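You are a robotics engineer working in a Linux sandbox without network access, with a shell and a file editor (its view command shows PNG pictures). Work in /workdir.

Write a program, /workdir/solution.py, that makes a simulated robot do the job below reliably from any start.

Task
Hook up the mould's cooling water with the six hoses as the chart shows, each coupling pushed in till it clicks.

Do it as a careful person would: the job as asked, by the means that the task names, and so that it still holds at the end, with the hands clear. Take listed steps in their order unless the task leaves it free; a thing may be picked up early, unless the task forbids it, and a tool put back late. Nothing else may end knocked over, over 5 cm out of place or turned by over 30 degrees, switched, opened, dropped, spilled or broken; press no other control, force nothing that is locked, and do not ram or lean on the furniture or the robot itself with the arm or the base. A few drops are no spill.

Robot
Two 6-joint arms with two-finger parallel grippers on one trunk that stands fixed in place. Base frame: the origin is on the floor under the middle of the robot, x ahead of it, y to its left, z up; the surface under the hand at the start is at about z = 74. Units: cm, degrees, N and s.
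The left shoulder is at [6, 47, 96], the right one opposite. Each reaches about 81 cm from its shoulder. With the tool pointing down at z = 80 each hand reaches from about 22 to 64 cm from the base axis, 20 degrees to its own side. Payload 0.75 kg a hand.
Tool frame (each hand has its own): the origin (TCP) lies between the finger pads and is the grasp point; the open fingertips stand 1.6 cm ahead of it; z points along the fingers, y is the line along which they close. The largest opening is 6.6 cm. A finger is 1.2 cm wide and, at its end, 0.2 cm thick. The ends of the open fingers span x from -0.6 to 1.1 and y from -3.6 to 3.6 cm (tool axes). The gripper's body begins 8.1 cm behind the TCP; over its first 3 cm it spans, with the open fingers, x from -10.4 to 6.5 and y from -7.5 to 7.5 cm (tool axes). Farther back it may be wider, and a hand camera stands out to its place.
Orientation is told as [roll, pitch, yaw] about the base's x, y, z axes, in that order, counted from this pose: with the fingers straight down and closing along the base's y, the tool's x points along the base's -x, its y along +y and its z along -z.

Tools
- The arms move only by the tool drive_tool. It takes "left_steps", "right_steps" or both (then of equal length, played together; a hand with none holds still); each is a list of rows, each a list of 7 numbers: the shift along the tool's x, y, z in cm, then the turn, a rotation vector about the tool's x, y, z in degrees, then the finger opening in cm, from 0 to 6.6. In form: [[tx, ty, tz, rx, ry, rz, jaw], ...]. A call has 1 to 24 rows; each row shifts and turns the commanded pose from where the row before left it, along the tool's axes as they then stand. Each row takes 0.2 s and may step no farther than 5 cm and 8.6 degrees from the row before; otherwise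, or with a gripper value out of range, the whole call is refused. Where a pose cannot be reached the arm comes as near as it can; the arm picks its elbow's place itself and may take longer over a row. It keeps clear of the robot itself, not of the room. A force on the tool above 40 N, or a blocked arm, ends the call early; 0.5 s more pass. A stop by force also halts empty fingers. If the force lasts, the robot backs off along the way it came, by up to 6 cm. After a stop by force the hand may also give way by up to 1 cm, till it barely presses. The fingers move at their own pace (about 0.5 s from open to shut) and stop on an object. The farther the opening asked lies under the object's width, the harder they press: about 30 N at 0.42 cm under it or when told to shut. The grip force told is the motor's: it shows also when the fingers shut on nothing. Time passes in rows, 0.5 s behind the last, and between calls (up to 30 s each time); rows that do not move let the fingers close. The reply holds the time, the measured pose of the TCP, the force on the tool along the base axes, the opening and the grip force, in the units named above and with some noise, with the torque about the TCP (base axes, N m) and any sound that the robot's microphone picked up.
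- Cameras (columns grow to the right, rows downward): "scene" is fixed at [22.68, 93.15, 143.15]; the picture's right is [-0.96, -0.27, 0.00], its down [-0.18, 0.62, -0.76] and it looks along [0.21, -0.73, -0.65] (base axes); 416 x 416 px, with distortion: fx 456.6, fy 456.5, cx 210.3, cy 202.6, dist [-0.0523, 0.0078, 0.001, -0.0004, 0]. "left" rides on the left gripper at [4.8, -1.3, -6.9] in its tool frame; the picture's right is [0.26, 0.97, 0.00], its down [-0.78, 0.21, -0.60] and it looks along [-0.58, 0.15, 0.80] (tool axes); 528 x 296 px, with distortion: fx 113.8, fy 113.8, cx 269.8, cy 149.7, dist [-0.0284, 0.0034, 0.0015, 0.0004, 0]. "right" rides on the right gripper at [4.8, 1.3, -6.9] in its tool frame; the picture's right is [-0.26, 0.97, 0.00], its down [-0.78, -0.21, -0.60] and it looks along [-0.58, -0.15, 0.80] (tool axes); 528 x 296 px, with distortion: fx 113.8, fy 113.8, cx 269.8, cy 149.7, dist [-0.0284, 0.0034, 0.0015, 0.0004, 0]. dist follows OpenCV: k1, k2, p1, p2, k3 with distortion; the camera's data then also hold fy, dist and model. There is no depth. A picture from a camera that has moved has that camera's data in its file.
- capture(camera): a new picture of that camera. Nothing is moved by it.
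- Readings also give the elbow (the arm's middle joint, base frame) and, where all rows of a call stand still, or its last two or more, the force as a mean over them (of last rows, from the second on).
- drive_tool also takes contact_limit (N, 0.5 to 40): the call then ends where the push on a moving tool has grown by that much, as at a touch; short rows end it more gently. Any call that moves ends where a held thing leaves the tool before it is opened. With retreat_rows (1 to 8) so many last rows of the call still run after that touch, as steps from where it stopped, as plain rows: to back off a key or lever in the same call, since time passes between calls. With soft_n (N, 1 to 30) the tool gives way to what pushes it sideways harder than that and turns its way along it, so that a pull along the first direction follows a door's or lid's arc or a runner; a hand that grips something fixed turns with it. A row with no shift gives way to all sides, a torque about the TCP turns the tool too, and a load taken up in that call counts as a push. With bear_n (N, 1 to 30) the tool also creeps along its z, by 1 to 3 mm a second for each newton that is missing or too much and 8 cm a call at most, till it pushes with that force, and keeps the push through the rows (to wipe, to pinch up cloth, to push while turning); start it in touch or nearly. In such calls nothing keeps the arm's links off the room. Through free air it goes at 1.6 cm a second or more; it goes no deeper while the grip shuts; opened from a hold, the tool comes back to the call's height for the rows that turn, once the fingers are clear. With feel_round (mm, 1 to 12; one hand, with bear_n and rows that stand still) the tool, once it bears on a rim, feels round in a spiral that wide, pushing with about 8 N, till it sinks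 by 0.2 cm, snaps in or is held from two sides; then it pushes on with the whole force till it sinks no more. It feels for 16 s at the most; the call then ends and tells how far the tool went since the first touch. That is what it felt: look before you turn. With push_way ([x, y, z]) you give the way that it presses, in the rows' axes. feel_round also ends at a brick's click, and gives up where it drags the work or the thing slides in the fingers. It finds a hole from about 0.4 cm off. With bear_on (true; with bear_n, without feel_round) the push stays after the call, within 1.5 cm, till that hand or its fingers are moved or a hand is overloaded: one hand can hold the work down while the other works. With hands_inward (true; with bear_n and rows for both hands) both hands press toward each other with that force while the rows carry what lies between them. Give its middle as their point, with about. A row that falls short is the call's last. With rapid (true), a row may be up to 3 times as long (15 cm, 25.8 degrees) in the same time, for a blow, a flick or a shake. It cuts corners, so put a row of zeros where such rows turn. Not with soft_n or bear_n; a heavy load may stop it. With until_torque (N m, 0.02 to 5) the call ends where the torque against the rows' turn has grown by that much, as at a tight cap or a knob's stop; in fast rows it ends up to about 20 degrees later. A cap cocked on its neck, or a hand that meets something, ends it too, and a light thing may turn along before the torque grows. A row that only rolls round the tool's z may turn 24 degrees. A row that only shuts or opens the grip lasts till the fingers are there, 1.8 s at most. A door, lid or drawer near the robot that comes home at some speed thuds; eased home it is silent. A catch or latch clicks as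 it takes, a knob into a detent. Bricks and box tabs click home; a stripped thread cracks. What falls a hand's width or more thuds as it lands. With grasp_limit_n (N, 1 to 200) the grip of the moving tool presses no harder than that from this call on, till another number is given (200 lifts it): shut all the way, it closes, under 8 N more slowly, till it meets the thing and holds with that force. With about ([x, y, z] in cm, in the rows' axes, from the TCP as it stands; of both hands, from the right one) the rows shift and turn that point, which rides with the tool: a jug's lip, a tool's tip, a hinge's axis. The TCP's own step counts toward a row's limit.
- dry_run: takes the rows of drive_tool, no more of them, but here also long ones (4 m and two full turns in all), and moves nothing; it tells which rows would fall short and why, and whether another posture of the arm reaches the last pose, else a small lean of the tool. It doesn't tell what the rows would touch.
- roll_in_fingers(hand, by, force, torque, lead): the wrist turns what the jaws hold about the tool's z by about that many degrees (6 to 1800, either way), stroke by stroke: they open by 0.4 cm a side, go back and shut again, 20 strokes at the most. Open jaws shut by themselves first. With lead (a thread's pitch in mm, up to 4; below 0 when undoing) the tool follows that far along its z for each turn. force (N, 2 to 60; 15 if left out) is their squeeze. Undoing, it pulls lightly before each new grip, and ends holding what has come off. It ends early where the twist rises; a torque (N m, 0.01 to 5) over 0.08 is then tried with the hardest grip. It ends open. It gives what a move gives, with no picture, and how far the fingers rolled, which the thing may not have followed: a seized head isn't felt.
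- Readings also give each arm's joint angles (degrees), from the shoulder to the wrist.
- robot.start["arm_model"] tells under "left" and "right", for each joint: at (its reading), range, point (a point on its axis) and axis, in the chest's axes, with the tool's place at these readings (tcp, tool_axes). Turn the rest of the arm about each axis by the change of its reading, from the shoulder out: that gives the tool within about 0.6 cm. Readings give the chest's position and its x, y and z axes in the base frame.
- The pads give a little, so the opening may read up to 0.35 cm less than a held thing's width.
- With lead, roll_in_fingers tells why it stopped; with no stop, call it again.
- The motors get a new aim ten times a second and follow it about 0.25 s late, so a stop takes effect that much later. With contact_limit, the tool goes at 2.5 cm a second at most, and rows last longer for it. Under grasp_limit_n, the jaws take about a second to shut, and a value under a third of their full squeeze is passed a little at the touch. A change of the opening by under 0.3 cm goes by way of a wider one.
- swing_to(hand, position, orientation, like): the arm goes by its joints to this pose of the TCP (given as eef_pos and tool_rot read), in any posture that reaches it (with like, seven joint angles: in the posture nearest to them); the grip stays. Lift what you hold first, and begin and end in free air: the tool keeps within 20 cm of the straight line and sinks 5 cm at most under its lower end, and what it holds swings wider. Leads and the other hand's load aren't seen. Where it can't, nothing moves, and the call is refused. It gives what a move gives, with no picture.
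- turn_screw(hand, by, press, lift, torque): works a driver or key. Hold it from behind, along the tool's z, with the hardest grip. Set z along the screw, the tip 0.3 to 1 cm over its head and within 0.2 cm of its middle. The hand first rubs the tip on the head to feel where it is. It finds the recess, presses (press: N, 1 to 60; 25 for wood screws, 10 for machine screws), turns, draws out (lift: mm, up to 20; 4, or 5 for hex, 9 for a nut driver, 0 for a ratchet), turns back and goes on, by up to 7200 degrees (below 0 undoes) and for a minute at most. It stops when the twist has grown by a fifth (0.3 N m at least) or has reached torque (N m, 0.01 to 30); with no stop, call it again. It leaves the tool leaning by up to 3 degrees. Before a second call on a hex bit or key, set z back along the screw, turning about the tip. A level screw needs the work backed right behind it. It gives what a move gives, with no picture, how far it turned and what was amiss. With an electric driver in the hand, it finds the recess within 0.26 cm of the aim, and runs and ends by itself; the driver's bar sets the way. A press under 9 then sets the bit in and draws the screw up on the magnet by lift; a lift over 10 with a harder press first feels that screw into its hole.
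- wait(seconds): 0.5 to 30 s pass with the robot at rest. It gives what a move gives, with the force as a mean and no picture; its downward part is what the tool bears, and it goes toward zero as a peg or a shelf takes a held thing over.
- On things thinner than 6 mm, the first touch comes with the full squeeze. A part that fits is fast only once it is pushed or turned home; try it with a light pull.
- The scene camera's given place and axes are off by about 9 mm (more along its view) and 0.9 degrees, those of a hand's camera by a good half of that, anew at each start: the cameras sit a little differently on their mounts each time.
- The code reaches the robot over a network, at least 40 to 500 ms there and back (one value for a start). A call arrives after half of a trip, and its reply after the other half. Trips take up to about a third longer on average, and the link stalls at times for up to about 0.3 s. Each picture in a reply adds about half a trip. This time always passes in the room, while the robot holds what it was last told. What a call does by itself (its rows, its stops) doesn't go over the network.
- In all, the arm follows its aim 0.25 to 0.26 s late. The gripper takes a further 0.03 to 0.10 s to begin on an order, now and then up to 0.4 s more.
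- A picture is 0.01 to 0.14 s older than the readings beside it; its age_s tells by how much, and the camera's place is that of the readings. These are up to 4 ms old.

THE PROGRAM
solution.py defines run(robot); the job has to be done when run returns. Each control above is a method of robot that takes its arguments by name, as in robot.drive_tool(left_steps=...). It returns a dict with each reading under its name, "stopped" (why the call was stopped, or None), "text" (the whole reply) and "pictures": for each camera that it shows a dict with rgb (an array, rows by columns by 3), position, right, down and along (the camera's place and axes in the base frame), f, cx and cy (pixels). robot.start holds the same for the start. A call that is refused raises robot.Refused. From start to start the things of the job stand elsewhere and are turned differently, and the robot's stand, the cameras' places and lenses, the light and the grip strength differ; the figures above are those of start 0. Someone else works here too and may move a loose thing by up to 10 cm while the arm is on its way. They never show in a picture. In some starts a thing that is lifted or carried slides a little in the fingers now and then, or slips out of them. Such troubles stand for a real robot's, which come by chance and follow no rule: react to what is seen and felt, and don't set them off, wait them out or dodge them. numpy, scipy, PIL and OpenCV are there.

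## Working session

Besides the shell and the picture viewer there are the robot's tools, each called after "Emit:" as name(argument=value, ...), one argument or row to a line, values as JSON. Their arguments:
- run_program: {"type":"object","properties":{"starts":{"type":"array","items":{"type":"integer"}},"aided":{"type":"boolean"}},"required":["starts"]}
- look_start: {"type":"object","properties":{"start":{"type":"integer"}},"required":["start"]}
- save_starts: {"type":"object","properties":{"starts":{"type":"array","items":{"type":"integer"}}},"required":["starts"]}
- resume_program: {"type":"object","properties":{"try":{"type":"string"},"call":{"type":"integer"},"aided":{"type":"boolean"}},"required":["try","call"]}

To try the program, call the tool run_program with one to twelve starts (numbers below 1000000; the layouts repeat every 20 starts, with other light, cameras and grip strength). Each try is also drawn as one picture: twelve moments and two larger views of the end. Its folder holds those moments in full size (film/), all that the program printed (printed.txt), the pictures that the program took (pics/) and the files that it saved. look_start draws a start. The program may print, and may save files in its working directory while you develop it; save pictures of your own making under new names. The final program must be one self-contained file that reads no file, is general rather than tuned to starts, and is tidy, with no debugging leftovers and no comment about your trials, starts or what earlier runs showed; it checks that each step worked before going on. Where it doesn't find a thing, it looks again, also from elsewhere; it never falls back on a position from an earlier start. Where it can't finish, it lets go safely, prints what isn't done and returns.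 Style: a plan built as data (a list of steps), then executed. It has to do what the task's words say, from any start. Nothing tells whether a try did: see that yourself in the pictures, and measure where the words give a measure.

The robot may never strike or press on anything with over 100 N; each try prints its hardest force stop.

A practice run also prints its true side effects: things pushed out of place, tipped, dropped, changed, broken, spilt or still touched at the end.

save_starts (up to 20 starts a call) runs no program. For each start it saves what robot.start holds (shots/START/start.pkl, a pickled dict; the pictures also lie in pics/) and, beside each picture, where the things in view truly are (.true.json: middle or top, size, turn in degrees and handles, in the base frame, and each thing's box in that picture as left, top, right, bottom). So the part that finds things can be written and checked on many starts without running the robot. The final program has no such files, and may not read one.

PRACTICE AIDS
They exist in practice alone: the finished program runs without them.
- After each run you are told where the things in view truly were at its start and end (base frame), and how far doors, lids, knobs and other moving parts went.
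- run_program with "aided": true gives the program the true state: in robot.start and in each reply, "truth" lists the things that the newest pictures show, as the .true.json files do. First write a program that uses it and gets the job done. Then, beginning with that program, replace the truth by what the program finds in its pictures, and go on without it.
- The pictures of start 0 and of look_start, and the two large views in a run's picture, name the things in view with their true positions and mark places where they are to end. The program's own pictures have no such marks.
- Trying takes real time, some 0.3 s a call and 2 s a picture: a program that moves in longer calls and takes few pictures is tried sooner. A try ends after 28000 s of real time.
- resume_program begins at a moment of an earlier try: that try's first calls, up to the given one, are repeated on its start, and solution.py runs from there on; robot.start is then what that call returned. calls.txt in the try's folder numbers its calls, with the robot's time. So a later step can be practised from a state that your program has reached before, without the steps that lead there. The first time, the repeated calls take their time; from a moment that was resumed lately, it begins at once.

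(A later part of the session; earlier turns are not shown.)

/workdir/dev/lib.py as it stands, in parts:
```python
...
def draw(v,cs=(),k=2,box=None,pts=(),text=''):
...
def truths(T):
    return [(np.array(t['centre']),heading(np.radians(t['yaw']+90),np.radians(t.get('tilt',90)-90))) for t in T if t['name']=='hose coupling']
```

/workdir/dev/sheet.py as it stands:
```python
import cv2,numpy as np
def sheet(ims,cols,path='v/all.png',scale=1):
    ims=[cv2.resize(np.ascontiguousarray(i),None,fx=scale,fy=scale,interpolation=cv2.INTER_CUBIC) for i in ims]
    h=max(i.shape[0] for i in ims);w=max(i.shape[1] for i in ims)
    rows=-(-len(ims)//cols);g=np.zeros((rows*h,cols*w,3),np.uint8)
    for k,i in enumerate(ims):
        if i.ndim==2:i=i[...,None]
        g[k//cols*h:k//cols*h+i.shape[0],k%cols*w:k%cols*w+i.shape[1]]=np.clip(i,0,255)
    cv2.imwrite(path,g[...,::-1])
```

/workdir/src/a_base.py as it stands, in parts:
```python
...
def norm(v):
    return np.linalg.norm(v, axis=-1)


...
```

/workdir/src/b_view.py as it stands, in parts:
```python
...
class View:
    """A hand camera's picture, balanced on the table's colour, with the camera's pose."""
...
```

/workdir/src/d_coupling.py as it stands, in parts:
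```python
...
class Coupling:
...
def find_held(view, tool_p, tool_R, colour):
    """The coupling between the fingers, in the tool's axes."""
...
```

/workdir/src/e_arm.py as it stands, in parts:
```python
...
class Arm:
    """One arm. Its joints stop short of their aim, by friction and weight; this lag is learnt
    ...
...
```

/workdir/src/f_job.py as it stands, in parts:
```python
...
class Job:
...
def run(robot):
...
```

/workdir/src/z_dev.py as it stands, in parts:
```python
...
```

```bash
        aims, way, lag = [], np.zeros(6), self.aim - self.q
        for before, q in zip(path, path[1:]):
            way = np.where(abs(q - before) > LEAST_MOVE, np.sign(q - before), way)
            lag = np.where(way == 0, lag, np.where(way > 0, self.lag[1], self.lag[0]))
            if not aims and norm(lag - self.aim + self.q) > 0.02:
                aims.append(before + 0.8 * lag + 0.2 * (self.aim - self.q))
            aims.append(q + lag)
        done = self.drive(aims, rest)
        if done and learn:
            change = np.clip(self.aim - self.q - lag, -0.01, 0.01)
            self.lag += 0.7 * change * [way < 0, way > 0]
        return done

    def press(self, p, R, lag, force):
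        """Aim as far beyond the pose as it takes the soft joints to push there with this force."""
        q = self.joints_for(p, R)
        return self.drive([q + lag + GIVE * (force @ self._forward(q)[2][:3])])

    def grip(self, jaw):
        """Stop pressing on anything, then move the fingers."""
        self.jaw = jaw
        return self.drive([self.q + self.lag.mean(0)], rest=2)

    def look(self):
        picture = self.robot.capture(camera=self.side)['pictures'][self.side]
        log_picture(self, picture)  #DEV
        return self.correct(View(picture, self.read_p, self.read_R, self.width))

    def correct(self, view):
        """Give a view its true place and mark what the fingers hide."""
        p, R = view.hand_p + self.shift, view.hand_R @ self.twist
        view.place(p - R @ self.mount_error, R)
        view.free[:] = 1
        for sign in (-1, 1):
            view.hide(p + finger_corners(view.width, sign) @ R.T)
        return view


E
cat > src/f_job.py <<'E'
# ---------------------------------------------------------------- the job

# The gripper's body and cameras, as points in the tool's axes.
BODY = np.vstack([grid((-3, 3), (-7.5, -4, 0, 4, 7.5), [-8.1]),
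                  grid((-10.4, -7), (-2.5, 2.5), [-8.1]),
                  grid([6.5], (-3, 0, 3), [-8.1]), grid([4.8], (-3, 0, 3), [-6.4])])
GRASP_JAW = 2.5
# Poses of the left hand (x, y, z, pitch) from which the hoses and the ports show; mirrored for
# the right one. Each further list is used only if the ports have not all been found.
SURVEYS = [[(35, 38, 100, 4), (31, 12, 100, 4), (40, 6, 93, 36), (45, 12, 89, 50),
            (44, 26, 90, 46)],
           [(40, 34, 92, 40), (48, 20, 90, 48), (36, 16, 91, 45), (48, 2, 90, 48)],
           [(48, 40, 90, 48), (34, 28, 93, 40), (42, 18, 88, 54), (38, 0, 91, 45)]]


def hand_along(axis, pitch, roll=0):
    """The tool's axes over a direction, its fingers leaning ahead by pitch, rolled about it."""
    return frame_along(axis) @ euler('XY', [roll, -pitch]) @ FINGERS_DOWN


def overreach(arm, p, R):
    return 0.05 * max(arm.stretch(p, R) - 55, 0) ** 2 + 10 * max(arm.stretch(p, R) - 59.3, 0)


def gap_to(coupling, points, back=-3.0):
    """The least distance of the points from a coupling."""
    along = np.clip((points - coupling.centre) @ coupling.axis, back, 1.6)
    return norm(points - coupling.centre - np.outer(along, coupling.axis)).min() - 0.9


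class Job:
    def __init__(self, robot):
        self.arms = [Arm(robot, 'left'), Arm(robot, 'right')]
        self.mouths = self.axes = None
        self.loose = []
        self.plugged = set()

    # ---- looking

    def survey(self):
        """Find the ports, the couplings and the errors of the hands and their cameras."""
        views, sights, result = [[], []], [], None
        for poses in SURVEYS:
            for hand, arm in enumerate(self.arms):
                self.take_turn(arm)
                for x, y, z, pitch in poses:
                    arm.move((np.array([x, y * arm.sign, z]), hand_along(heading(0), pitch)),
                             rest=1)
                    views[hand].append(arm.look())
                arm.mount_error = find_mount_error(views[hand])
                for view, pose in zip(views[hand][-len(poses):], poses):
                    if pose[3] > 20:
                        view = copy.copy(arm.correct(view))
                        view.mount_p = view.mount_p - arm.mount_error
                        sights.append((hand, view, find_rings(view)))
            result = adjust_survey(sights)
            if result:
                break
        if not result:
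            return False
        self.mouths, self.axes = port_poses(result[0])
        for arm, error, own in zip(self.arms, result[1], views):
            arm.shift, arm.twist = error[:3], turn(error[3:])
            note('hand', arm.mount_error, error[:3], np.degrees(error[3:]))  #DEV
            for view in own[:2]:
                self.take_stock(arm.correct(view), HOSE_LENGTH, view.hand_p + [12, 0, 0], 26)
        note('blocks', result[0] * [1, 1, 57.3])  #DEV
        return True

    def seated(self, port):
        """A coupling as it sits in a port."""
        return Coupling(PORT_COLOURS[port], self.mouths[port] - (TIP - SEATED) * self.axes[port],
                        self.axes[port])

    def take_stock(self, view, colours, around, within):
        """The loose couplings in a view; they replace what was known of that place."""
        seen = [coupling for coupling in find_couplings(view, colours, around, within)
                if not any(in_line(view, coupling, self.seated(port), 1.5)
                           for port in self.plugged)]
        self.loose = seen + [old for old in self.loose if old.colour not in colours or (
            norm(old.centre[:2] - around[:2]) > within / 2
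            and all(norm(old.centre - new.centre) > 3 for new in seen))]
        return seen

    def look_over(self, place, colour):
        """Look down on a place with the nearer hand."""
        arm = min(self.arms, key=lambda arm: norm(place[:2] - arm.shoulder[:2])
                  + 0.2 * norm(place[:2] - arm.pose()[0][:2]))
        p = np.array([np.clip(place[0] - 11, 27, 50), place[1], 100])
        R = hand_along(heading(0), 4)
        while arm.stretch(p, R) > 57:
            p[1] += np.sign(arm.shoulder[1] - p[1])
            p[0] -= 0.2
        self.take_turn(arm)
        self.rise(arm, OPEN, (p, R))
        view = arm.look()
        return view, self.take_stock(view, [colour], place, 22)

    def find_end(self, ports, shunned):
        """The next coupling to plug for this pair of ports, and its port; or None."""
        colour = PORT_COLOURS[ports[0]]
        side = 1 if ports[0] < len(PORTS) / 2 else -1
        places = [self.mouths[list(ports)].mean(0) - [6, 0, 0]]
        known = sorted((c.centre for c in self.loose if c.colour == colour),
                       key=lambda centre: -side * centre[1])
        if known and not self.plugged & set(ports):
            places = [np.mean([c for c in known[:2] if norm(c - known[0]) < 25], axis=0)]
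        places += [places[0] + shift for shift in ([-4, 9, 0], [-4, -9, 0], [7, 0, 0])]
        places += [np.array([46.0, y * side, 0]) for y in (48, 28, 8, -12, -32, -50)]
        for count, place in enumerate(places):
            view, seen = self.look_over(place, colour)
            choices = [(cost + 1.5 * sum(norm(c.centre - at) < 1.5 for at in shunned), c, port)
                       for cost, c, port in self.weigh_ends(view, seen, ports, side, count)]
            note('choices', [(round(k, 1), c, port) for k, c, port in choices])  #DEV
            if choices:
                return min(choices, key=lambda choice: choice[0])[1:]
        return None

    def weigh_ends(self, view, seen, ports, side, looks):
        """Yield the couplings that may go into one of the ports next: cost, coupling, port."""
        fixed = [port for port in self.plugged if PORT_COLOURS[port] == PORT_COLOURS[ports[0]]]
        ends = seen + [self.seated(port) for port in fixed]
        links = np.array([follow_hose(view, end, ends) for end in ends]).reshape(
            len(ends), len(ends), 2)
        doubt = np.minimum(links[..., 0], links[..., 0].T) + np.diag([np.inf] * len(ends))
        note('doubt', ends, doubt, links[..., 1])  #DEV
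        mates = pair_up(doubt, tuple(range(len(ends))), 14 + 4 * looks)[1]
        for index, coupling in enumerate(seen):
            mate = mates.get(index)
            if mate is not None and mate >= len(seen):
                if fixed[mate - len(seen)] in ports:
                    yield 0, coupling, sum(ports) - fixed[mate - len(seen)]
            elif self.plugged & set(ports):
                port = sum(ports) - min(self.plugged & set(ports))
                distance = norm(coupling.centre - self.mouths[port])
                if mate is None and looks and distance < 0.8 * HOSE_LENGTH[coupling.colour]:
                    yield distance, coupling, port
            elif mate is not None:
                port = min(ports) if links[index, mate, 1] > 0 else max(ports)
                aside = side * (coupling.centre[1] + ends[mate].centre[1]) / 2
                yield ((port != ports[0]) - 0.3 * aside + 3 * (1 - coupling.found)
                       + min(self.plan_grasp(coupling, port)[0], 3) / 2), coupling, port
            elif looks > 1:
                yield 30 - 0.3 * side * coupling.centre[1], coupling, ports[0]

    # ---- planning

    def crowding(self, p, R, jaw, others=()):
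        """A cost for the hand being too near the blocks, the bench and other couplings."""
        fingers = np.vstack([finger_corners(jaw, sign) for sign in (-1, 1)]).reshape(2, 4, 4, 3)
        fingers = np.linspace(fingers[:, :-1], fingers[:, 1:], 4).reshape(-1, 3)
        points = p + np.vstack([fingers, BODY]) @ R.T
        gaps = [points[len(fingers):, 2].min() - TABLE_Z - 1.5,
                np.maximum(points[:, 0] - 18, points[:, 2] - 85).min()]
        for first, (_, offsets) in zip((0, 4, 8), BLOCKS):
            x, y, z = ((points - self.mouths[first]) @ frame_along(self.axes[first])).T
            aside = np.maximum(y - 2.8, -y - offsets[-1] - 2.8)
            gaps.append(np.max([-x, x - 13, aside, z - 4], axis=0).min())
            if first == 8:
                gaps.append(np.max([1 - x, x - 12, aside + 1, z - 7], axis=0).min())
        gaps += [gap_to(self.seated(port), points, -5) + 0.3 for port in self.plugged]
        return (12 * max(0.4 - min(gaps), 0)
                + sum(0.5 * max(-gap_to(other, points), 0) for other in others))

    def plan_entry(self, arm, held, port):
        """The tool's axes with which a coupling so held goes best into the port, and the cost."""
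        side = unit(np.cross(np.cross(held.axis, [0, 1, 0]), held.axis))
        in_hand = np.c_[held.axis, side, np.cross(held.axis, side)]
        options = []
        for roll in range(-24, 25, 6):
            R = frame_along(self.axes[port]) @ euler('x', roll) @ in_hand.T
            p = self.seated(port).centre - R @ held.centre
            options.append(((roll / 25) ** 2 + overreach(arm, p, R), p, R))
        options = sorted(options, key=lambda option: option[0])[:4]
        return min(((cost + self.crowding(p, R, 2.2), R) for cost, p, R in options),
                   key=lambda option: option[0])

    @staticmethod
    def grasp_pose(coupling, pitch, roll, spot=-0.5):
        """The pose in which the fingers take a coupling, their tips just short of its underside."""
        R = hand_along(coupling.axis, pitch, roll)
        tips = np.vstack([finger_corners(GRASP_JAW, sign)[:4] for sign in (-1, 1)])
        up = frame_along(coupling.axis)[:, 2]
        below = -((tips - [0.3, 0, 0]) @ R.T @ up).min()
        depth = (below - 0.75) / -(R[:, 2] @ up)
        return coupling.centre + spot * coupling.axis - R @ [0.3, 0, depth], R

    def plan_grasp(self, coupling, port, arms=None):
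        """The best way to take a coupling for a port: cost, arm, pitch and roll."""
        others = [c for c in self.loose if 1.2 < norm(c.centre - coupling.centre) < 8]
        options = []
        for arm, pitch in itertools.product(arms or self.arms, (-20, -5, 8, 15, 20, 25, 30)):
            p, R = self.grasp_pose(coupling, pitch, 0)
            held = Coupling(coupling.colour, (coupling.centre - p) @ R, coupling.axis @ R)
            entry = min(self.plan_entry(arm, held, port)[0], 5) + ((pitch - 20) / 22) ** 2
            for roll in (-30, -20, -12, -6, 0, 6, 12, 20, 30):
                p, R = self.grasp_pose(coupling, pitch, roll)
                options.append((entry + abs(roll) / 16 + overreach(arm, p, R)
                                + 0.003 * norm(p - arm.pose()[0])
                                + self.crowding(p, R, GRASP_JAW, others), arm, pitch, roll))
        return min(options, key=lambda option: option[0])

    # ---- moving

    @staticmethod
    def rise(arm, jaw, *poses):
        """Take the empty hand up out of the work, and on through these poses."""
        p, R = arm.pose()
        if p[2] < 86:
            back = p - 3 * R[:, 2]
            arm.move((back, R), (np.r_[back[:2], max(back[2], 88)], R))
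        arm.jaw = jaw
        return not poses or arm.move(*poses, rest=1)

    def park(self, arm):
        p = np.array([28, 47 * arm.sign, 105])
        if norm(arm.pose()[0] - p) > 4:
            self.rise(arm, OPEN, (p, hand_along(heading(0), 0)))

    def take_turn(self, arm):
        for other in self.arms:
            if other is not arm:
                self.park(other)

    def look_closely(self, arm, coupling, within):
        """Find a coupling again in a new picture."""
        view = arm.look()
        seen = [c for c in find_couplings(view, [coupling.colour],
                                          view.on_level(coupling.centre - view.p, LYING_Z), 8)
                if not any(in_line(view, c, self.seated(port)) for port in self.plugged)]

        def change(new):
            return (norm(np.cross(new.centre - coupling.centre, unit(new.centre - view.p)))
                    + 3 * norm((new.axis - coupling.axis)[:2]))
        return view, min((c for c in seen if change(c) < within), key=change, default=None)

    def pick(self, coupling, port):
        """Grip a coupling. The result is the arm and the coupling in its tool's axes, or None."""
        cost, arm, pitch, roll = self.plan_grasp(coupling, port)
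        note('grasp', cost, arm.side, pitch, roll)  #DEV
        self.take_turn(arm)
        level = Coupling(coupling.colour, coupling.centre, unit(coupling.axis * [1, 1, 0.3]))
        p, R = self.grasp_pose(level, pitch, roll)
        p = p + [0, 0, 7] - 2 * level.axis
        while self.crowding(p - UP, R, 5) > 0:
            p = p + UP
        while arm.stretch(p, R) > 58.5:
            p = p + unit((arm.shoulder - p) * [1, 1, 0])
        self.rise(arm, 4.5, (np.r_[p[:2], max(p[2] + 1, 89)], R), (p, R))
        first, coupling = self.look_closely(arm, coupling, 3.5)
        note('hover', coupling, true=coupling)  #DEV
        if coupling is None:
            return None
        spot = clear_spot(first, coupling)
        cost, _, pitch, roll = self.plan_grasp(coupling, port, [arm])
        note('grasp', cost, pitch, roll, 'spot', spot)  #DEV
        p, R = self.grasp_pose(coupling, pitch, roll, spot)
        away = unit(UP - R[:, 2])
        arm.jaw = GRASP_JAW
        arm.move((p + 4.5 * away, R), (p + 2.6 * away, R), rest=1)
        second, coupling = self.look_closely(arm, coupling, 1.5)
        note('near', coupling, true=coupling)  #DEV
        if coupling is None:
            return None
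        note('both', fit_coupling([first, second], coupling))  #DEV
        if abs(coupling.axis[2]) < 0.1:
            coupling.axis = unit(coupling.axis * [1, 1, 0])
        p, R = self.grasp_pose(coupling, pitch, roll, spot)
        arm.move((p + 1.7 * away, R))
        if abs((arm.pose()[0] - p - 1.7 * away) @ R[:, 1]) > 0.2:
            arm.move((p + 1.4 * away, R))
        arm.move((p, R), learn=False)
        note('down', (arm.pose()[0] - p) @ frame_along(coupling.axis), arm.force)  #DEV
        if not arm.grip(0):
            arm.grip(0)
        note('width', arm.width, arm.force)  #DEV
        if not 0.5 < arm.width < 2.0:
            arm.grip(GRASP_JAW)
            return None
        p, R = arm.pose()
        return arm, Coupling(coupling.colour, (coupling.centre - p) @ R, coupling.axis @ R)

    def carry(self, arm, held, height, goal_p, goal_R):
        """Lift a coupling, nose up so that its hose does not lever it in the fingers, and bring
        it down to a pose."""
        p, R = arm.pose()
        back = p + 3 * unit(UP - R[:, 2]) - 1.5 * unit((R @ held.axis) * [1, 1, 0])
        nose_up = euler('y', -min(1.5 * (height - PORT_Z), 28))
        high = [(np.r_[place[:2], max(height, back[2] + 3)], axes @ nose_up)
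                for place, axes in ((back, R), (goal_p, goal_R))]
        return arm.move((back, R), *high, (goal_p + 2.5 * UP, goal_R), (goal_p, goal_R), rest=1)

    def lay_down(self, arm, held):
        """Lower a coupling to the bench where it is, and let go."""
        p, R = arm.pose()
        drop = min((p + R @ (held.centre + s * held.axis))[2] for s in (-1, 1)) - LYING_Z
        arm.move((p - min(drop - 0.7, p[2] - TABLE_Z - 2.6) * UP, R), learn=False)
        arm.grip(GRASP_JAW)

    def entry_place(self, held, R, mouth, port, depth):
        """Where the tool is when the held coupling's tip is so deep in the port."""
        return mouth + depth * self.axes[port] - R @ (held.centre + TIP * held.axis)

    def sight(self, arm, held, port, mouth):
        """Measure the held coupling and the port's mouth in one picture."""
        view = arm.look()
        p, R = arm.pose()
        held = find_held(view, p, R, held.colour)
        body = Coupling(held.colour, p + R @ held.centre, R @ held.axis)
        note('held', held.centre, np.degrees(np.arcsin(held.axis[1:])), held.found, true=body)  #DEV
        axes = frame_along(body.axis)
        view.hide(body.centre + coupling_outline('red', (view.p - body.centre) @ axes)[0] @ axes.T)
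        fits = [fit_port([view], held.colour, mouth + frame_along(self.axes[port]) @ shift,
                         self.axes[port], (0.5, 1, 1, 0.1, 0.5, 0.5))
                for shift in grid([0], (0, -0.5, 0.5), (0, -0.5, 0.5))]
        place, found = max(fits, key=lambda fit: fit[1])
        note('port', (place - self.mouths[port]) @ frame_along(self.axes[port]), found)  #DEV
        return held, place if found > 0.3 else None

    def push_home(self, arm, held, R, mouth, port):
        """Lead the tip along the port's axis and push till it clicks."""
        def tip():
            now_p, now_R = arm.pose()
            way = now_p + now_R @ (held.centre + TIP * held.axis) - mouth
            return way @ frame_along(self.axes[port])

        for depth in (-1.6, -0.8, -0.35):
            arm.move((self.entry_place(held, R, mouth, port, depth), R))
            note('lead', tip(), arm.force, tip=arm)  #DEV
        lag = arm.aim - arm.q
        if norm(tip()[1:]) > 0.1:
            lag = arm.aim - arm.q
        for depth in (0.35, 0.85):
            arm.press(self.entry_place(held, R, mouth, port, depth), R, lag, np.zeros(3))
            note('enter', tip(), arm.force, tip=arm)  #DEV
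        for force in (8, 14, 19, 23, 26, 28):
            done = arm.press(self.entry_place(held, R, mouth, port, tip()[0] + 0.1), R, lag,
                             force * self.axes[port])
            note('push', force, tip(), arm.force, arm.clicked, tip=arm)  #DEV
            if arm.clicked:
                arm.press(self.entry_place(held, R, mouth, port, tip()[0]), R, lag,
                          0.8 * force * self.axes[port])
                note('seat', tip(), arm.force, tip=arm)  #DEV
                return True
            if not done or tip()[0] < 0.45:
                break
        return False

    def insert(self, arm, held, port):
        """Plug the coupling that is held in front of the port. If it fails, lay it down."""
        mouth = self.mouths[port]
        for nudge in (0, 0.15, -0.15):
            for distance in (2.8, None):
                if arm.width < 0.5:
                    arm.grip(GRASP_JAW)
                    return False
                held, seen = self.sight(arm, held, port, mouth)
                cost, best_R = self.plan_entry(arm, held, port)
                note('entry', cost)  #DEV
                if held.found < 0.4 or cost > 5 or (seen is None and not distance):
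                    self.lay_down(arm, held)
                    return False
                mouth = mouth if seen is None else seen
                if distance:
                    R = best_R
                    arm.move((self.entry_place(held, R, mouth, port, -distance - 1), R),
                             (self.entry_place(held, R, mouth, port, -distance), R), rest=1)
            if self.push_home(arm, held, R, mouth + nudge * UP, port):
                arm.grip(0)
                arm.grip(GRASP_JAW)
                note('released', arm.force, tip=arm)  #DEV
                return True
            arm.move((self.entry_place(held, R, mouth, port, -4.5), R), rest=1, learn=False)
        self.lay_down(arm, held)
        return False

    def plug(self, coupling, port, first_end):
        picked = self.pick(coupling, port)
        if not picked:
            return False
        arm, held = picked
        height = LYING_Z + (0.6 * HOSE_LENGTH[held.colour] + 1 if first_end else 12.5)
        cost, R = self.plan_entry(arm, held, port)
        p = self.entry_place(held, R, self.mouths[port], port, -4.5)
        if cost > 5 or arm.width < 1.45:
            p = p - [4, 0, 0]
            while arm.stretch(p, R) > 57:
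                p = p + unit((arm.shoulder - p) * [0.3, 1, 0])
            self.carry(arm, held, height, p, R)
            self.lay_down(arm, held)
            return False
        if not self.carry(arm, held, height, p, R):
            if arm.width > 0.5:
                self.carry(arm, held, 88, p, R)
        return self.insert(arm, held, port)

    def connect(self, *names):
        """Plug one hose into these two ports, by choice the first-named first."""
        ports = tuple(PORTS.index(name) for name in names)
        shunned = []
        while not self.plugged >= set(ports) and len(shunned) < 7:
            choice = self.find_end(ports, shunned)
            if not choice:
                return False
            coupling, port = choice
            note('=== plug', port, coupling, job=self)  #DEV
            if self.plug(coupling, port, not self.plugged & set(ports)):
                self.plugged.add(port)
                self.loose = [other for other in self.loose if other is not coupling]
            else:
                note('FAILED', port)  #DEV
                shunned.append(coupling.centre)
        return self.plugged >= set(ports)

    def clear_hands(self):
        for arm in sorted(self.arms, key=lambda arm: arm.pose()[0][2]):
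            if arm.jaw < GRASP_JAW:
                arm.grip(GRASP_JAW)
            self.park(arm)
        return True


def pair_up(doubt, ends, limit):
    """The pairing of the ends with the least doubt in all: that doubt, and each end's mate."""
    if not ends:
        return 0, {}
    total, mates = pair_up(doubt, ends[1:], limit)
    best = total + limit / 2, mates
    for other in ends[1:]:
        if doubt[ends[0], other] < limit:
            total, mates = pair_up(doubt, tuple(end for end in ends[1:] if end != other), limit)
            if total + doubt[ends[0], other] < best[0]:
                best = total + doubt[ends[0], other], {**mates, ends[0]: other, other: ends[0]}
    return best


def make_plan(job):
    """The blue hoses go first, beginning with the one that has to move away from the other."""
    blue = [('connect', 'SUPPLY 1', 'IN 1'), ('connect', 'SUPPLY 2', 'IN 2')]
    middle = job.mouths[5:7, 1].mean()
    if sum(c.centre[1] - middle for c in job.loose if c.colour == 'blue') > 0:
        blue.reverse()
    return blue + [('connect', 'OUT 1', 'RETURN 1'),
                   ('connect', 'cavity inner LOOP', 'cavity outer LOOP'),
                   ('connect', 'OUT 2', 'RETURN 2'),
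                   ('connect', 'core inner LOOP', 'core outer LOOP')]


def run(robot):
    job = Job(robot)
    try:
        if resumed(job) or job.survey():  #DEV if job.survey():
            for action, *details in make_plan(job)[:STEPS]:  #DEV for action, *details in make_plan(job):
                getattr(job, action)(*details)
    finally:
        job.clear_hands()
        save_log(job)  #DEV
    missing = [name for port, name in enumerate(PORTS) if port not in job.plugged]
    print('Not connected: ' + ', '.join(missing) if missing else 'All six hoses are connected.')
E
cat > src/z_dev.py <<'E'


import os, pickle, sys, time
np.set_printoptions(precision=2, suppress=True, linewidth=250)
LOG, LAST, STEPS = [], {'t': 0, 'calls': 0, 'T0': time.time()}, 99
Coupling.__repr__ = lambda c: '%s(%.2f %.2f %.2f y%.0f r%.0f f%.2f)' % (c.colour[2], *c.centre, np.degrees(np.arctan2(c.axis[1], c.axis[0])), np.degrees(np.arcsin(c.axis[2])), c.found)
def _near(p):
    T = [t for t in LAST.get('truth') or [] if t['name'] == 'hose coupling']
    if not T: return None
    t = min(T, key=lambda t: norm(np.array(t['centre']) - p))
    return Coupling('true', np.array(t['centre']), heading(np.radians(t['yaw'] + 90), np.radians(t.get('tilt', 90) - 90)))
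def note(*a, true=None, tip=None, job=None):
    s = ' '.join(f'{x:.2f}' if isinstance(x, float) else str(x).replace('\n', '') for x in a).replace('np.float64', '')
    if true is not None and _near(true.centre): s += f' TRUE {_near(true.centre)}'
    if tip is not None and _near(tip.pose()[0]):
        c = _near(tip.pose()[0]); s += f' w{tip.width} TIP {c.centre + 3 * c.axis} ' + ' '.join(str(c).split()[3:5])
    LOG.append(('note', s))
    if job: LOG.append(('state', LAST['t'], _state(job))); save_log(job)
    if 'quiet' in LAST: print(s)
    else:
        with open('notes.txt', 'a') as f: print(f"{LAST['t']:.0f} c{LAST['calls']} p{sum(l[0] == 'pic' for l in LOG) - 1} {s}", file=f)
def _state(job):
    return dict(mouths=job.mouths, axes=job.axes, plugged=set(job.plugged), loose=[(c.colour, c.centre, c.axis, c.found) for c in job.loose],
                arms=[{k: copy.deepcopy(v) for k, v in vars(a).items() if k != 'robot'} for a in job.arms], calls=LAST['calls'])
def log_move(arm, before, aims, reply):
    LAST.update(t=reply['t'], truth=reply.get('truth'), calls=LAST['calls'] + 1)
    LOG.append(('move', arm.side, np.array(aims), before, arm.q, reply, sys._getframe(2).f_code.co_name))
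    ex = [l for l in reply['text'].split('\n') if l and not l.startswith(('t:', 'left', 'right', 'chest', 'stops so', 'heard: snap'))]
    if ex or reply['stopped']: note('EXTRA', reply['stopped'], ex)
def log_picture(arm, picture):
    LAST['calls'] += 1
    LOG.append(('pic', arm.side, picture, (arm.read_p, arm.read_R, arm.width), (arm.shift, arm.twist, arm.mount_error), LAST.get('truth'), sys._getframe(2).f_code.co_name))
def save_log(job):
    with open('log.pkl', 'wb') as f: pickle.dump((LOG, _state(job), time.time() - LAST['T0']), f)
def resumed(job):
    t = job.arms[0].robot.start['t']
    if t < 1: return False
    L = pickle.load(open('/workdir/runs/' + open('/workdir/resume.txt').read().strip() + '/log.pkl', 'rb'))[0]
    st = min((l for l in L if l[0] == 'state'), key=lambda l: abs(l[1] - t))[2]
    job.mouths, job.axes, job.plugged, job.loose = st['mouths'], st['axes'], st['plugged'], [Coupling(*c) for c in st['loose']]
    for a, d in zip(job.arms, st['arms']): vars(a).update(d)
    LAST['calls'] = st['calls']
    return True
E
cat > build.py <<'E'
import glob,sys,re
final='final' in sys.argv
out=''
for f in sorted(glob.glob('/workdir/src/[a-y]_*.py')): out+=open(f).read()
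if final:
    lines=[]
    for l in out.split('\n'):
        if '#DEV' in l:
            rest=l.split('#DEV')[1].strip()
            if rest: lines.append(re.match(' *',l).group()+rest)
        else: lines.append(l)
    out='\n'.join(lines)
else:
    out+=open('/workdir/src/z_dev.py').read()+'\n'.join(a for a in sys.argv[1:])+'\n'
compile(out,'solution.py','exec');open('/workdir/solution.py','w').write(out);print(len(out.split('\n')),'lines')
E
sed -i "s#/workdir/src/\[a-y\]_#/workdir/src/[a-z]_#; s#^from sheet import sheet#from sheet import sheet\nLAST['quiet']=1#" dev/lib.py
python3 build.py STEPS=1; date
```

```text
1215 lines
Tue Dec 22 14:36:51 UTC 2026
```

Emit:
run_program(
  starts=[0,4,7,18],
  aided=true,
)

```text
start 0: the program ran to its end; ended at 224 s after 158 calls; force stops 0; side effects: none; picture: runs/012_start0/film.png
truly, at the start (base frame, cm): black hose middle [46.5, 57.3, 74.6]; hose coupling middle [56.1, 57.3, 74.9], turned -112.0 degrees; hose coupling middle [53.4, 50.6, 74.9], turned -112.0 degrees; red hose middle [34.3, 38.8, 74.6]; hose coupling middle [44.6, 39.0, 74.9], turned -109.0 degrees; hose coupling middle [42.2, 32.2, 74.9], turned -109.0 degrees; blue hose middle [33.0, 19.2, 74.6]; hose coupling middle [45.4, 17.9, 74.9], turned -113.0 degrees; hose coupling middle [42.7, 11.3, 74.9], turned -113.0 degrees; blue hose middle [26.4, 3.1, 74.6]; hose coupling middle [38.8, 4.0, 74.9], turned -103.0 degrees; hose coupling middle [37.3, -3.0, 74.9], turned -102.0 degrees; red hose middle [29.7, -9.9, 74.6]; hose coupling middle [39.8, -8.4, 74.9], turned -102.0 degrees; hose coupling middle [38.4, -15.4, 74.9], turned -102.0 degrees; black hose middle [33.9, -29.4, 74.6]
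truly, at the end (base frame, cm): black hose middle [46.5, 57.3, 74.6]; hose coupling middle [56.1, 57.3, 74.9], turned -112.0 degrees; hose coupling middle [53.4, 50.6, 74.9], turned -112.0 degrees; red hose middle [34.3, 38.8, 74.6]; hose coupling middle [44.6, 39.0, 74.9], turned -109.0 degrees; hose coupling middle [42.2, 32.2, 74.9], turned -109.0 degrees; blue hose middle [32.5, 14.9, 74.6]; hose coupling middle [44.1, 18.3, 74.9], turned -90.0 degrees; hose coupling middle [44.6, 14.5, 74.9], turned -76.0 degrees; blue hose middle [36.1, 9.8, 75.2]; hose coupling middle [47.4, 12.5, 75.0], turned -88.0 degrees; hose coupling middle [45.7, 15.8, 76.8], turned -45.0 degrees; red hose middle [29.7, -9.9, 74.6]; hose coupling middle [39.8, -8.4, 74.9], turned -102.0 degrees; hose coupling middle [38.4, -15.4, 74.9], turned -102.0 degrees; black hose middle [33.9, -29.4, 74.6]
Not connected: cavity outer LOOP, cavity inner LOOP, IN 1, OUT 1, RETURN 1, SUPPLY 1, SUPPLY 2, RETURN 2, OUT 2, IN 2, core inner LOOP, core outer LOOP

start 4: the program ran to its end; ended at 282 s after 165 calls; force stops 0; side effects: none; picture: runs/012_start4/film.png
truly, at the start (base frame, cm): black hose middle [35.5, 23.4, 74.6]; hose coupling middle [42.7, 29.8, 74.9], turned -70.0 degrees; hose coupling middle [45.1, 23.0, 74.9], turned -70.0 degrees; red hose middle [41.5, 13.2, 74.6]; hose coupling middle [51.5, 15.8, 74.9], turned -96.0 degrees; hose coupling middle [50.8, 8.6, 74.9], turned -95.0 degrees; blue hose middle [31.9, 5.3, 74.6]; hose coupling middle [44.2, 3.0, 74.9], turned -117.0 degrees; hose coupling middle [40.9, -3.4, 74.9], turned -117.0 degrees; blue hose middle [34.0, -18.3, 74.6]; hose coupling middle [44.8, -12.0, 74.9], turned -77.0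 degrees; hose coupling middle [46.5, -19.0, 74.9], turned -76.0 degrees; red hose middle [35.5, -32.1, 74.6]; hose coupling middle [43.9, -26.3, 74.9], turned -76.0 degrees; hose coupling middle [45.7, -33.2, 74.9], turned -76.0 degrees; black hose middle [34.9, -47.1, 74.6]
truly, at the end (base frame, cm): black hose middle [35.5, 23.4, 74.6]; hose coupling middle [42.7, 29.8, 74.9], turned -70.0 degrees; hose coupling middle [45.1, 23.0, 74.9], turned -70.0 degrees; red hose middle [41.5, 13.2, 74.6]; hose coupling middle [51.5, 15.8, 74.9], turned -96.0 degrees; hose coupling middle [50.8, 8.6, 74.9], turned -95.0 degrees; blue hose middle [32.9, -15.3, 74.8]; hose coupling middle [42.6, -9.5, 75.7], turned -71.0 degrees; hose coupling middle [41.2, -7.1, 74.9], turned -34.0 degrees; blue hose middle [33.9, -28.3, 75.2]; hose coupling middle [45.5, -25.8, 75.0], turned 118.0 degrees; hose coupling middle [44.8, -23.4, 74.9], turned 99.0 degrees; red hose middle [35.7, -32.4, 74.6]; hose coupling middle [44.8, -28.5, 74.9], turned -86.0 degrees; hose coupling middle [45.7, -33.2, 74.9], turned -75.0 degrees; black hose middle [34.9, -47.1, 74.6]
Not connected: cavity outer LOOP, cavity inner LOOP, IN 1, OUT 1, RETURN 1, SUPPLY 1, SUPPLY 2, RETURN 2, OUT 2, IN 2, core inner LOOP, core outer LOOP

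start 7: the program ran to its end; ended at 284 s after 184 calls; force stops 0; side effects: none; picture: runs/012_start7/film.png
truly, at the start (base frame, cm): black hose middle [52.2, 34.9, 74.6]; hose coupling middle [59.6, 41.0, 74.9], turned -73.0 degrees; hose coupling middle [61.7, 34.2, 74.9], turned -72.0 degrees; red hose middle [37.1, 14.5, 74.6]; hose coupling middle [47.3, 16.0, 74.9], turned -102.0 degrees; hose coupling middle [45.8, 9.0, 74.9], turned -102.0 degrees; blue hose middle [32.1, -0.5, 74.6]; hose coupling middle [44.6, -0.2, 74.9], turned -106.0 degrees; hose coupling middle [42.6, -7.2, 74.9], turned -106.0 degrees; blue hose middle [34.4, -18.7, 74.6]; hose coupling middle [46.4, -15.3, 74.9], turned -91.0 degrees; hose coupling middle [46.3, -22.5, 74.9], turned -91.0 degrees; red hose middle [27.8, -30.1, 74.6]; hose coupling middle [36.2, -24.2, 74.9], turned -76.0 degrees; hose coupling middle [38.0, -31.2, 74.9], turned -76.0 degrees; black hose middle [34.7, -44.1, 74.6]
truly, at the end (base frame, cm): black hose middle [52.2, 34.9, 74.6]; hose coupling middle [59.6, 41.0, 74.9], turned -73.0 degrees; hose coupling middle [61.7, 34.2, 74.9], turned -72.0 degrees; red hose middle [37.7, 11.3, 74.6]; hose coupling middle [47.6, 16.4, 74.9], turned -84.0 degrees; hose coupling middle [46.9, 5.2, 74.9], turned -102.0 degrees; blue hose middle [40.1, -5.2, 74.6]; hose coupling middle [50.6, 2.3, 74.9], turned -70.0 degrees; hose coupling middle [52.7, -7.5, 74.9], turned -84.0 degrees; blue hose middle [42.3, -5.2, 77.3]; hose coupling middle [56.3, -7.8, 78.2], turned -93.0 degrees; hose coupling middle [43.0, 8.3, 75.6], turned -17.0 degrees; red hose middle [27.8, -30.1, 74.6]; hose coupling middle [36.2, -24.2, 74.9],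 turned -76.0 degrees; hose coupling middle [38.0, -31.2, 74.9], turned -76.0 degrees; black hose middle [34.7, -44.1, 74.6]
Not connected: cavity outer LOOP, cavity inner LOOP, IN 1, OUT 1, RETURN 1, SUPPLY 2, RETURN 2, OUT 2, IN 2, core inner LOOP, core outer LOOP

start 18: the program ran to its end; ended at 282 s after 171 calls; force stops 0; side effects: none; picture: runs/012_start18/film.png
truly, at the start (base frame, cm): black hose middle [52.2, 50.5, 74.6]; hose coupling middle [61.6, 48.7, 74.9], turned -123.0 degrees; hose coupling middle [57.7, 42.6, 74.9], turned -123.0 degrees; red hose middle [32.9, 28.6, 74.6]; hose coupling middle [42.5, 32.4, 74.9], turned -89.0 degrees; hose coupling middle [42.6, 25.2, 74.9], turned -89.0 degrees; blue hose middle [31.1, 14.1, 74.6]; hose coupling middle [43.5, 15.0, 74.9], turned -103.0 degrees; hose coupling middle [41.9, 7.9, 74.9], turned -103.0 degrees; blue hose middle [33.8, 2.2, 74.6]; hose coupling middle [46.2, 1.6, 74.9], turned -110.0 degrees; hose coupling middle [43.8, -5.2, 74.9], turned -110.0 degrees; red hose middle [39.8, -13.5, 74.6]; hose coupling middle [50.1, -13.5, 74.9], turned -111.0 degrees; hose coupling middle [47.6, -20.2, 74.9], turned -111.0 degrees; black hose middle [30.3, -26.4, 74.6]
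truly, at the end (base frame, cm): black hose middle [52.2, 50.5, 74.6]; hose coupling middle [61.6, 48.7, 74.9], turned -123.0 degrees; hose coupling middle [57.7, 42.6, 74.9], turned -123.0 degrees; red hose middle [32.9, 28.6, 74.6]; hose coupling middle [42.5, 32.4, 74.9], turned -89.0 degrees; hose coupling middle [42.6, 25.2, 74.9], turned -89.0 degrees; blue hose middle [31.1, 14.1, 74.6]; hose coupling middle [43.5, 15.0, 74.9], turned -103.0 degrees; hose coupling middle [41.9, 7.9, 74.9], turned -103.0 degrees; blue hose middle [43.0, -1.7, 75.4]; hose coupling middle [56.3, 2.8, 78.1], turned -89.0 degrees; hose coupling middle [51.0, -13.5, 74.9], turned -128.0 degrees; red hose middle [40.9, -14.0, 74.6]; hose coupling middle [50.6, -16.7, 74.9], turned -125.0 degrees; hose coupling middle [47.9, -21.1, 74.9], turned -115.0 degrees; black hose middle [30.3, -26.4, 74.6]
Not connected: cavity outer LOOP, cavity inner LOOP, IN 1, OUT 1, RETURN 1, SUPPLY 1, RETURN 2, OUT 2, IN 2, core inner LOOP, core outer LOOP
```

```bash
cd /workdir
head -50 runs/012_start7/notes.txt | cut -c1-230; grep -hE " (port|held|entry)" runs/012_start0/notes.txt | head -12 | cut -c1-150
```

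```text
36 c22 p9 survey [[0, 1, 2, 3, 5, 6, 7, 8, 9], [0, 1, 2, 3, 4, 5, 6, 7], [0, 1, 2, 3, 5], [0, 1, 2, 3, 5, 6, 8, 9, 10, 11], [1, 2, 3, 4, 5, 6, 7, 8, 9, 10, 11], [4, 5, 6, 7, 8, 9, 10, 11]] 0.27
36 c22 p9 hand [-0.13 -0.15 -0.18] [ 0.04 -0.08  0.22] [ 0.02 -1.4   0.1 ]
36 c22 p9 hand [-0.37  0.23  0.09] [-0.04  0.08  0.04] [ 0.99 -1.14 -4.14]
36 c22 p9 blocks [[ 54.76  20.23  -5.41] [ 57.57  -3.66  -0.06] [ 53.54 -22.61  -2.25]]
46 c24 p10 doubt [u(42.00 -6.43 75.70 y-14 r-3 f0.71), u(45.70 -14.44 75.74 y-0 r-1 f0.66), u(44.61 -20.95 77.22 y-2 r-6 f0.65)] [[   inf 154.07 167.1 ] [154.07    inf   2.89] [167.1    2.89    inf]] [[ 0.    2.25  2.25] [-1.67  0
46 c24 p10 choices [((8.3), u(45.70 -14.44 75.74 y-0 r-1 f0.66), 2), ((6.5), u(44.61 -20.95 77.22 y-2 r-6 f0.65), 5)]
46 c24 p10 === plug 5 u(44.61 -20.95 77.22 y-2 r-6 f0.65)
46 c24 p10 grasp 0.19 right 25 0
50 c26 p11 hover u(45.87 -22.15 75.27 y-1 r0 f0.80) TRUE u(46.30 -22.50 74.90 y-1 r0 f1.00)
50 c26 p11 grasp 0.56 30 0 spot -0.50
52 c28 p12 near u(45.60 -22.26 75.21 y-2 r-1 f0.78) TRUE u(46.30 -22.50 74.90 y-1 r0 f1.00)
52 c28 p12 both u(46.03 -22.27 74.94 y-1 r0 f0.69)
54 c30 p12 down [-0.25 -0.11 -0.13] [-5.1 -3.7  4.5]
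55 c31 p12 width 1.68 [ 1.3 -0.8  1. ]
60 c33 p13 held [-0.51 -0.04  1.55] [ 0.12 27.12] 0.79 TRUE u(50.40 -8.50 77.20 y0 r0 f1.00)
60 c33 p13 port [-0.28  0.09  0.27] 0.36
60 c33 p13 entry 0.03
62 c35 p14 held [-0.43  0.01  1.41] [ 0.03 27.42] 0.83 TRUE u(51.80 -8.00 78.10 y0 r-2 f1.00)
62 c35 p14 port [-0.33  0.24  0.41] 0.35
62 c35 p14 entry 0.03
63 c36 p14 lead [-1.78 -0.   -0.05] [-8.6 -9.7  1.3] w1.68 TIP [55.9 -7.9 78.2] y0 r-2
64 c37 p14 lead [-0.79  0.04 -0.02] [-9.  -8.9  0.3] w1.68 TIP [56.9 -7.8 78.3] y0 r-2
64 c38 p14 lead [-0.37  0.09 -0.06] [-10.5  -9.4   1.2] w1.68 TIP [57.3 -7.8 78.2] y0 r-2
65 c39 p14 enter [ 0.28 -0.08  0.05] [-9.9 -9.5  0.5] w1.68 TIP [58.  -8.  78.3] y0 r-2
66 c40 p14 enter [ 0.57 -0.04 -0.07] [-12.2 -11.1   1.8] w1.68 TIP [58.3 -7.9 78.2] y0 r-2
67 c41 p14 push 8 [ 0.65 -0.05 -0.07] [-13.4  -8.9  -0.8] False w1.68 TIP [58.3 -7.9 78.2] y0 r-2
68 c42 p14 push 14 [ 0.87 -0.08  0.06] [-16.   -6.8  -0.3] False w1.69 TIP [58.6  -7.9  78.24] y0 r-3
68 c43 p14 push 19 [ 1.1  -0.07  0.15] [-24.4  -9.9   0.1] False w1.67 TIP [58.79 -7.9  78.14] y0 r-5
69 c44 p14 push 23 [ 1.37 -0.06  0.16] [-28.4 -10.8  -0.3] False w1.72 TIP [58.89 -7.9  78.14] y0 r-5
70 c45 p14 push 26 [ 1.7  -0.09  0.21] [-27.3  -6.7   0.1] False w1.65 TIP [58.89 -7.9  78.14] y0 r-5
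71 c46 p14 push 28 [ 2.7  -0.13  0.66] [-20.1  -2.3   0.2] False w1.71 TIP [58.89 -7.95 78.14] y1 r-5
72 c47 p14 EXTRA stopped in row 2 (right hand): the held thing left the tool; the commanded pose is now the measured one ['stopped in row 2 (right hand): the held thing left the tool; the commanded pose is now the measured one']
73 c48 p14 FAILED 5
77 c51 p15 doubt [u(42.20 -6.59 75.63 y-18 r5 f0.67)] [[inf]] [[0.]]
77 c51 p15 choices []
79 c53 p16 doubt [] [] []
79 c53 p16 choices []
82 c55 p17 doubt [] [] []
82 c55 p17 choices []
84 c57 p18 doubt [u(42.66 -6.61 75.20 y-17 r10 f0.84), u(43.41 -0.27 77.96 y-10 r-10 f0.71)] [[   inf 101.48] [101.48    inf]] [[ 5.47 -1.95] [ 1.81  0.  ]]
84 c57 p18 choices [((32.0), u(42.66 -6.61 75.20 y-17 r10 f0.84), 5), ((30.1), u(43.41 -0.27 77.96 y-10 r-10 f0.71), 5)]
84 c57 p18 === plug 5 u(43.41 -0.27 77.96 y-10 r-10 f0.71)
84 c57 p18 grasp 0.39 right 30 0
87 c59 p19 hover u(43.80 0.21 75.44 y-16 r-4 f0.77) TRUE u(44.60 -0.20 74.90 y-16 r0 f1.00)
87 c59 p19 grasp 0.63 25 6 spot -0.50
89 c61 p20 near u(43.86 0.27 75.42 y-16 r-3 f0.66) TRUE u(44.60 -0.20 74.90 y-16 r0 f1.00)
89 c61 p20 both u(43.86 0.23 75.40 y-16 r-3 f0.65)
91 c63 p20 down [0.08 0.88 1.83] [-7.6 -9.6 13.4]
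92 c64 p20 width 0.00 [1.8 3.2 1. ]
93 c65 p20 FAILED 5
63 c35 p13 held [-0.19 -0.01  1.25] [ 0.42 21.06] 0.78 TRUE u(45.70 11.80 78.20 y0 r0 f1.00)
63 c35 p13 port [0. 0. 0.] 0.00
63 c35 p13 entry 0.00
64 c37 p14 held [-0.18 -0.03  1.19] [ 0.24 21.48] 0.73 TRUE u(47.40 11.70 78.30 y0 r1 f1.00)
64 c37 p14 port [0. 0. 0.] 0.00
64 c37 p14 entry 0.00
99 c59 p21 held [ 0.03 -0.05  1.28] [ 0.12 24.48] 0.71 TRUE u(45.90 11.90 77.70 y-1 r-1 f1.00)
99 c59 p21 port [0. 0. 0.] 0.00
99 c59 p21 entry 0.00
101 c61 p22 held [ 0.   -0.04  1.34] [ 1.03 22.78] 0.68 TRUE u(47.40 11.80 78.00 y0 r3 f1.00)
101 c61 p22 port [0. 0. 0.] 0.00
101 c61 p22 entry 0.00
```

```bash
cd /workdir && cat >> dev/lib.py <<'E'
class FakeRobot: pass
def load(run):
    d=glob.glob(f'/workdir/runs/{run.replace("_","_start")}')[0]
    L,st,_=pickle.load(open(d+'/log.pkl','rb'))
    return L,mkjob(st),[l for l in L if l[0]=='pic']
def mkjob(st):
    job=Job.__new__(Job);job.mouths,job.axes,job.plugged,job.loose=st['mouths'],st['axes'],st['plugged'],[Coupling(*c) for c in st['loose']]
    job.arms=[Arm.__new__(Arm) for _ in(0,1)]
    for a,d in zip(job.arms,st['arms']): vars(a).update(d)
    return job
def getview(job,l):
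    arm=copy.copy(job.arms[l[1]=='right'])
    if norm(l[4][0])>0: arm.shift,arm.twist,arm.mount_error=l[4]
    v=arm.correct(View(l[2],*l[3]));v.tp,v.tR=v.hand_p+arm.shift,v.hand_R@arm.twist;v.truth=truths(l[5] or []);v.tag=l[6];return v
E
cat > dev/t1.py <<'E'
from lib import *
ims=[]
for run,ids,port in(('012_7',(13,14),5),('012_0',(13,14),6),('012_18',(13,14),6),('012_4',(13,14),6)):
    L,job,P=load(run)
    print([(round(l[5]['t']),l[5].get('heard')) for l in L if l[0]=='move' and l[5].get('heard')])
    for i in ids:
        v=getview(job,P[i]);h=find_held(v,v.tp,v.tR,'blue');b=Coupling('blue',v.tp+v.tR@h.centre,v.tR@h.axis,h.found)
        ims.append(draw(v,[b],4,(90,220,195,325),[job.mouths]))
sheet(ims,4)
E
python3 dev/t1.py; grep -E "push|seat" runs/012_start18/notes.txt | head -8| cut -c1-150; grep -n -i "snap" -B1 -A1 runs/008_start7/printed.txt | head -20 | cut -c1-200
```

```text
[(224, 'snap')]
[]
[(102, 'snap'), (182, 'thud')]
[]
98 c50 p17 push 8 [ 0.6  -0.01 -0.75] [-2.9 -5.   1.3] False w1.67 TIP [58.45  2.8  78.22] y0 r10
99 c51 p17 push 14 [ 0.61  0.03 -0.74] [-18.4   4.9  -0.6] False w1.67 TIP [58.45  2.75 78.22] y-1 r10
100 c52 p17 push 19 [ 0.82  0.11 -0.56] [-20.1   4.1  -2.1] False w1.67 TIP [58.68  2.85 78.27] y-1 r7
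101 c53 p17 push 23 [ 1.15  0.18 -0.2 ] [-27.   10.   -0.9] False w1.67 TIP [59.    2.85 78.2 ] y-1 r2
102 c54 p17 push 26 [ 1.66  0.2  -0.07] [-29.5   9.2  -1.3] True w1.67 TIP [59.4   2.85 78.15] y-1 r-1
103 c55 p17 seat [ 1.84  0.18 -0.09] [-27.1   9.7   2.3] w1.67 TIP [59.4  2.9 78.2] y0 r0
10-17 [1.44 0.01 0.11] [-1.92  0.12  0.  ] (-6.0, 90) [-14.37   1.13   0.8 ] 45.3 18
11:EXTRA ['heard: snap']
12-20 [1.89 0.07 0.13] [-1.62  0.15  0.  ] (-7.0, 89) [-21.78   5.04  -0.5 ] 46.2 22
13:{'stopped': None, 't': 46.2, 'heard': 'snap', 'pictures': {}}
14-relax [1.9  0.02 0.12] [-1.61  0.05  0.  ] (-7.0, 90) [ 6.91 -7.07  1.7 ] 47.2 24
```

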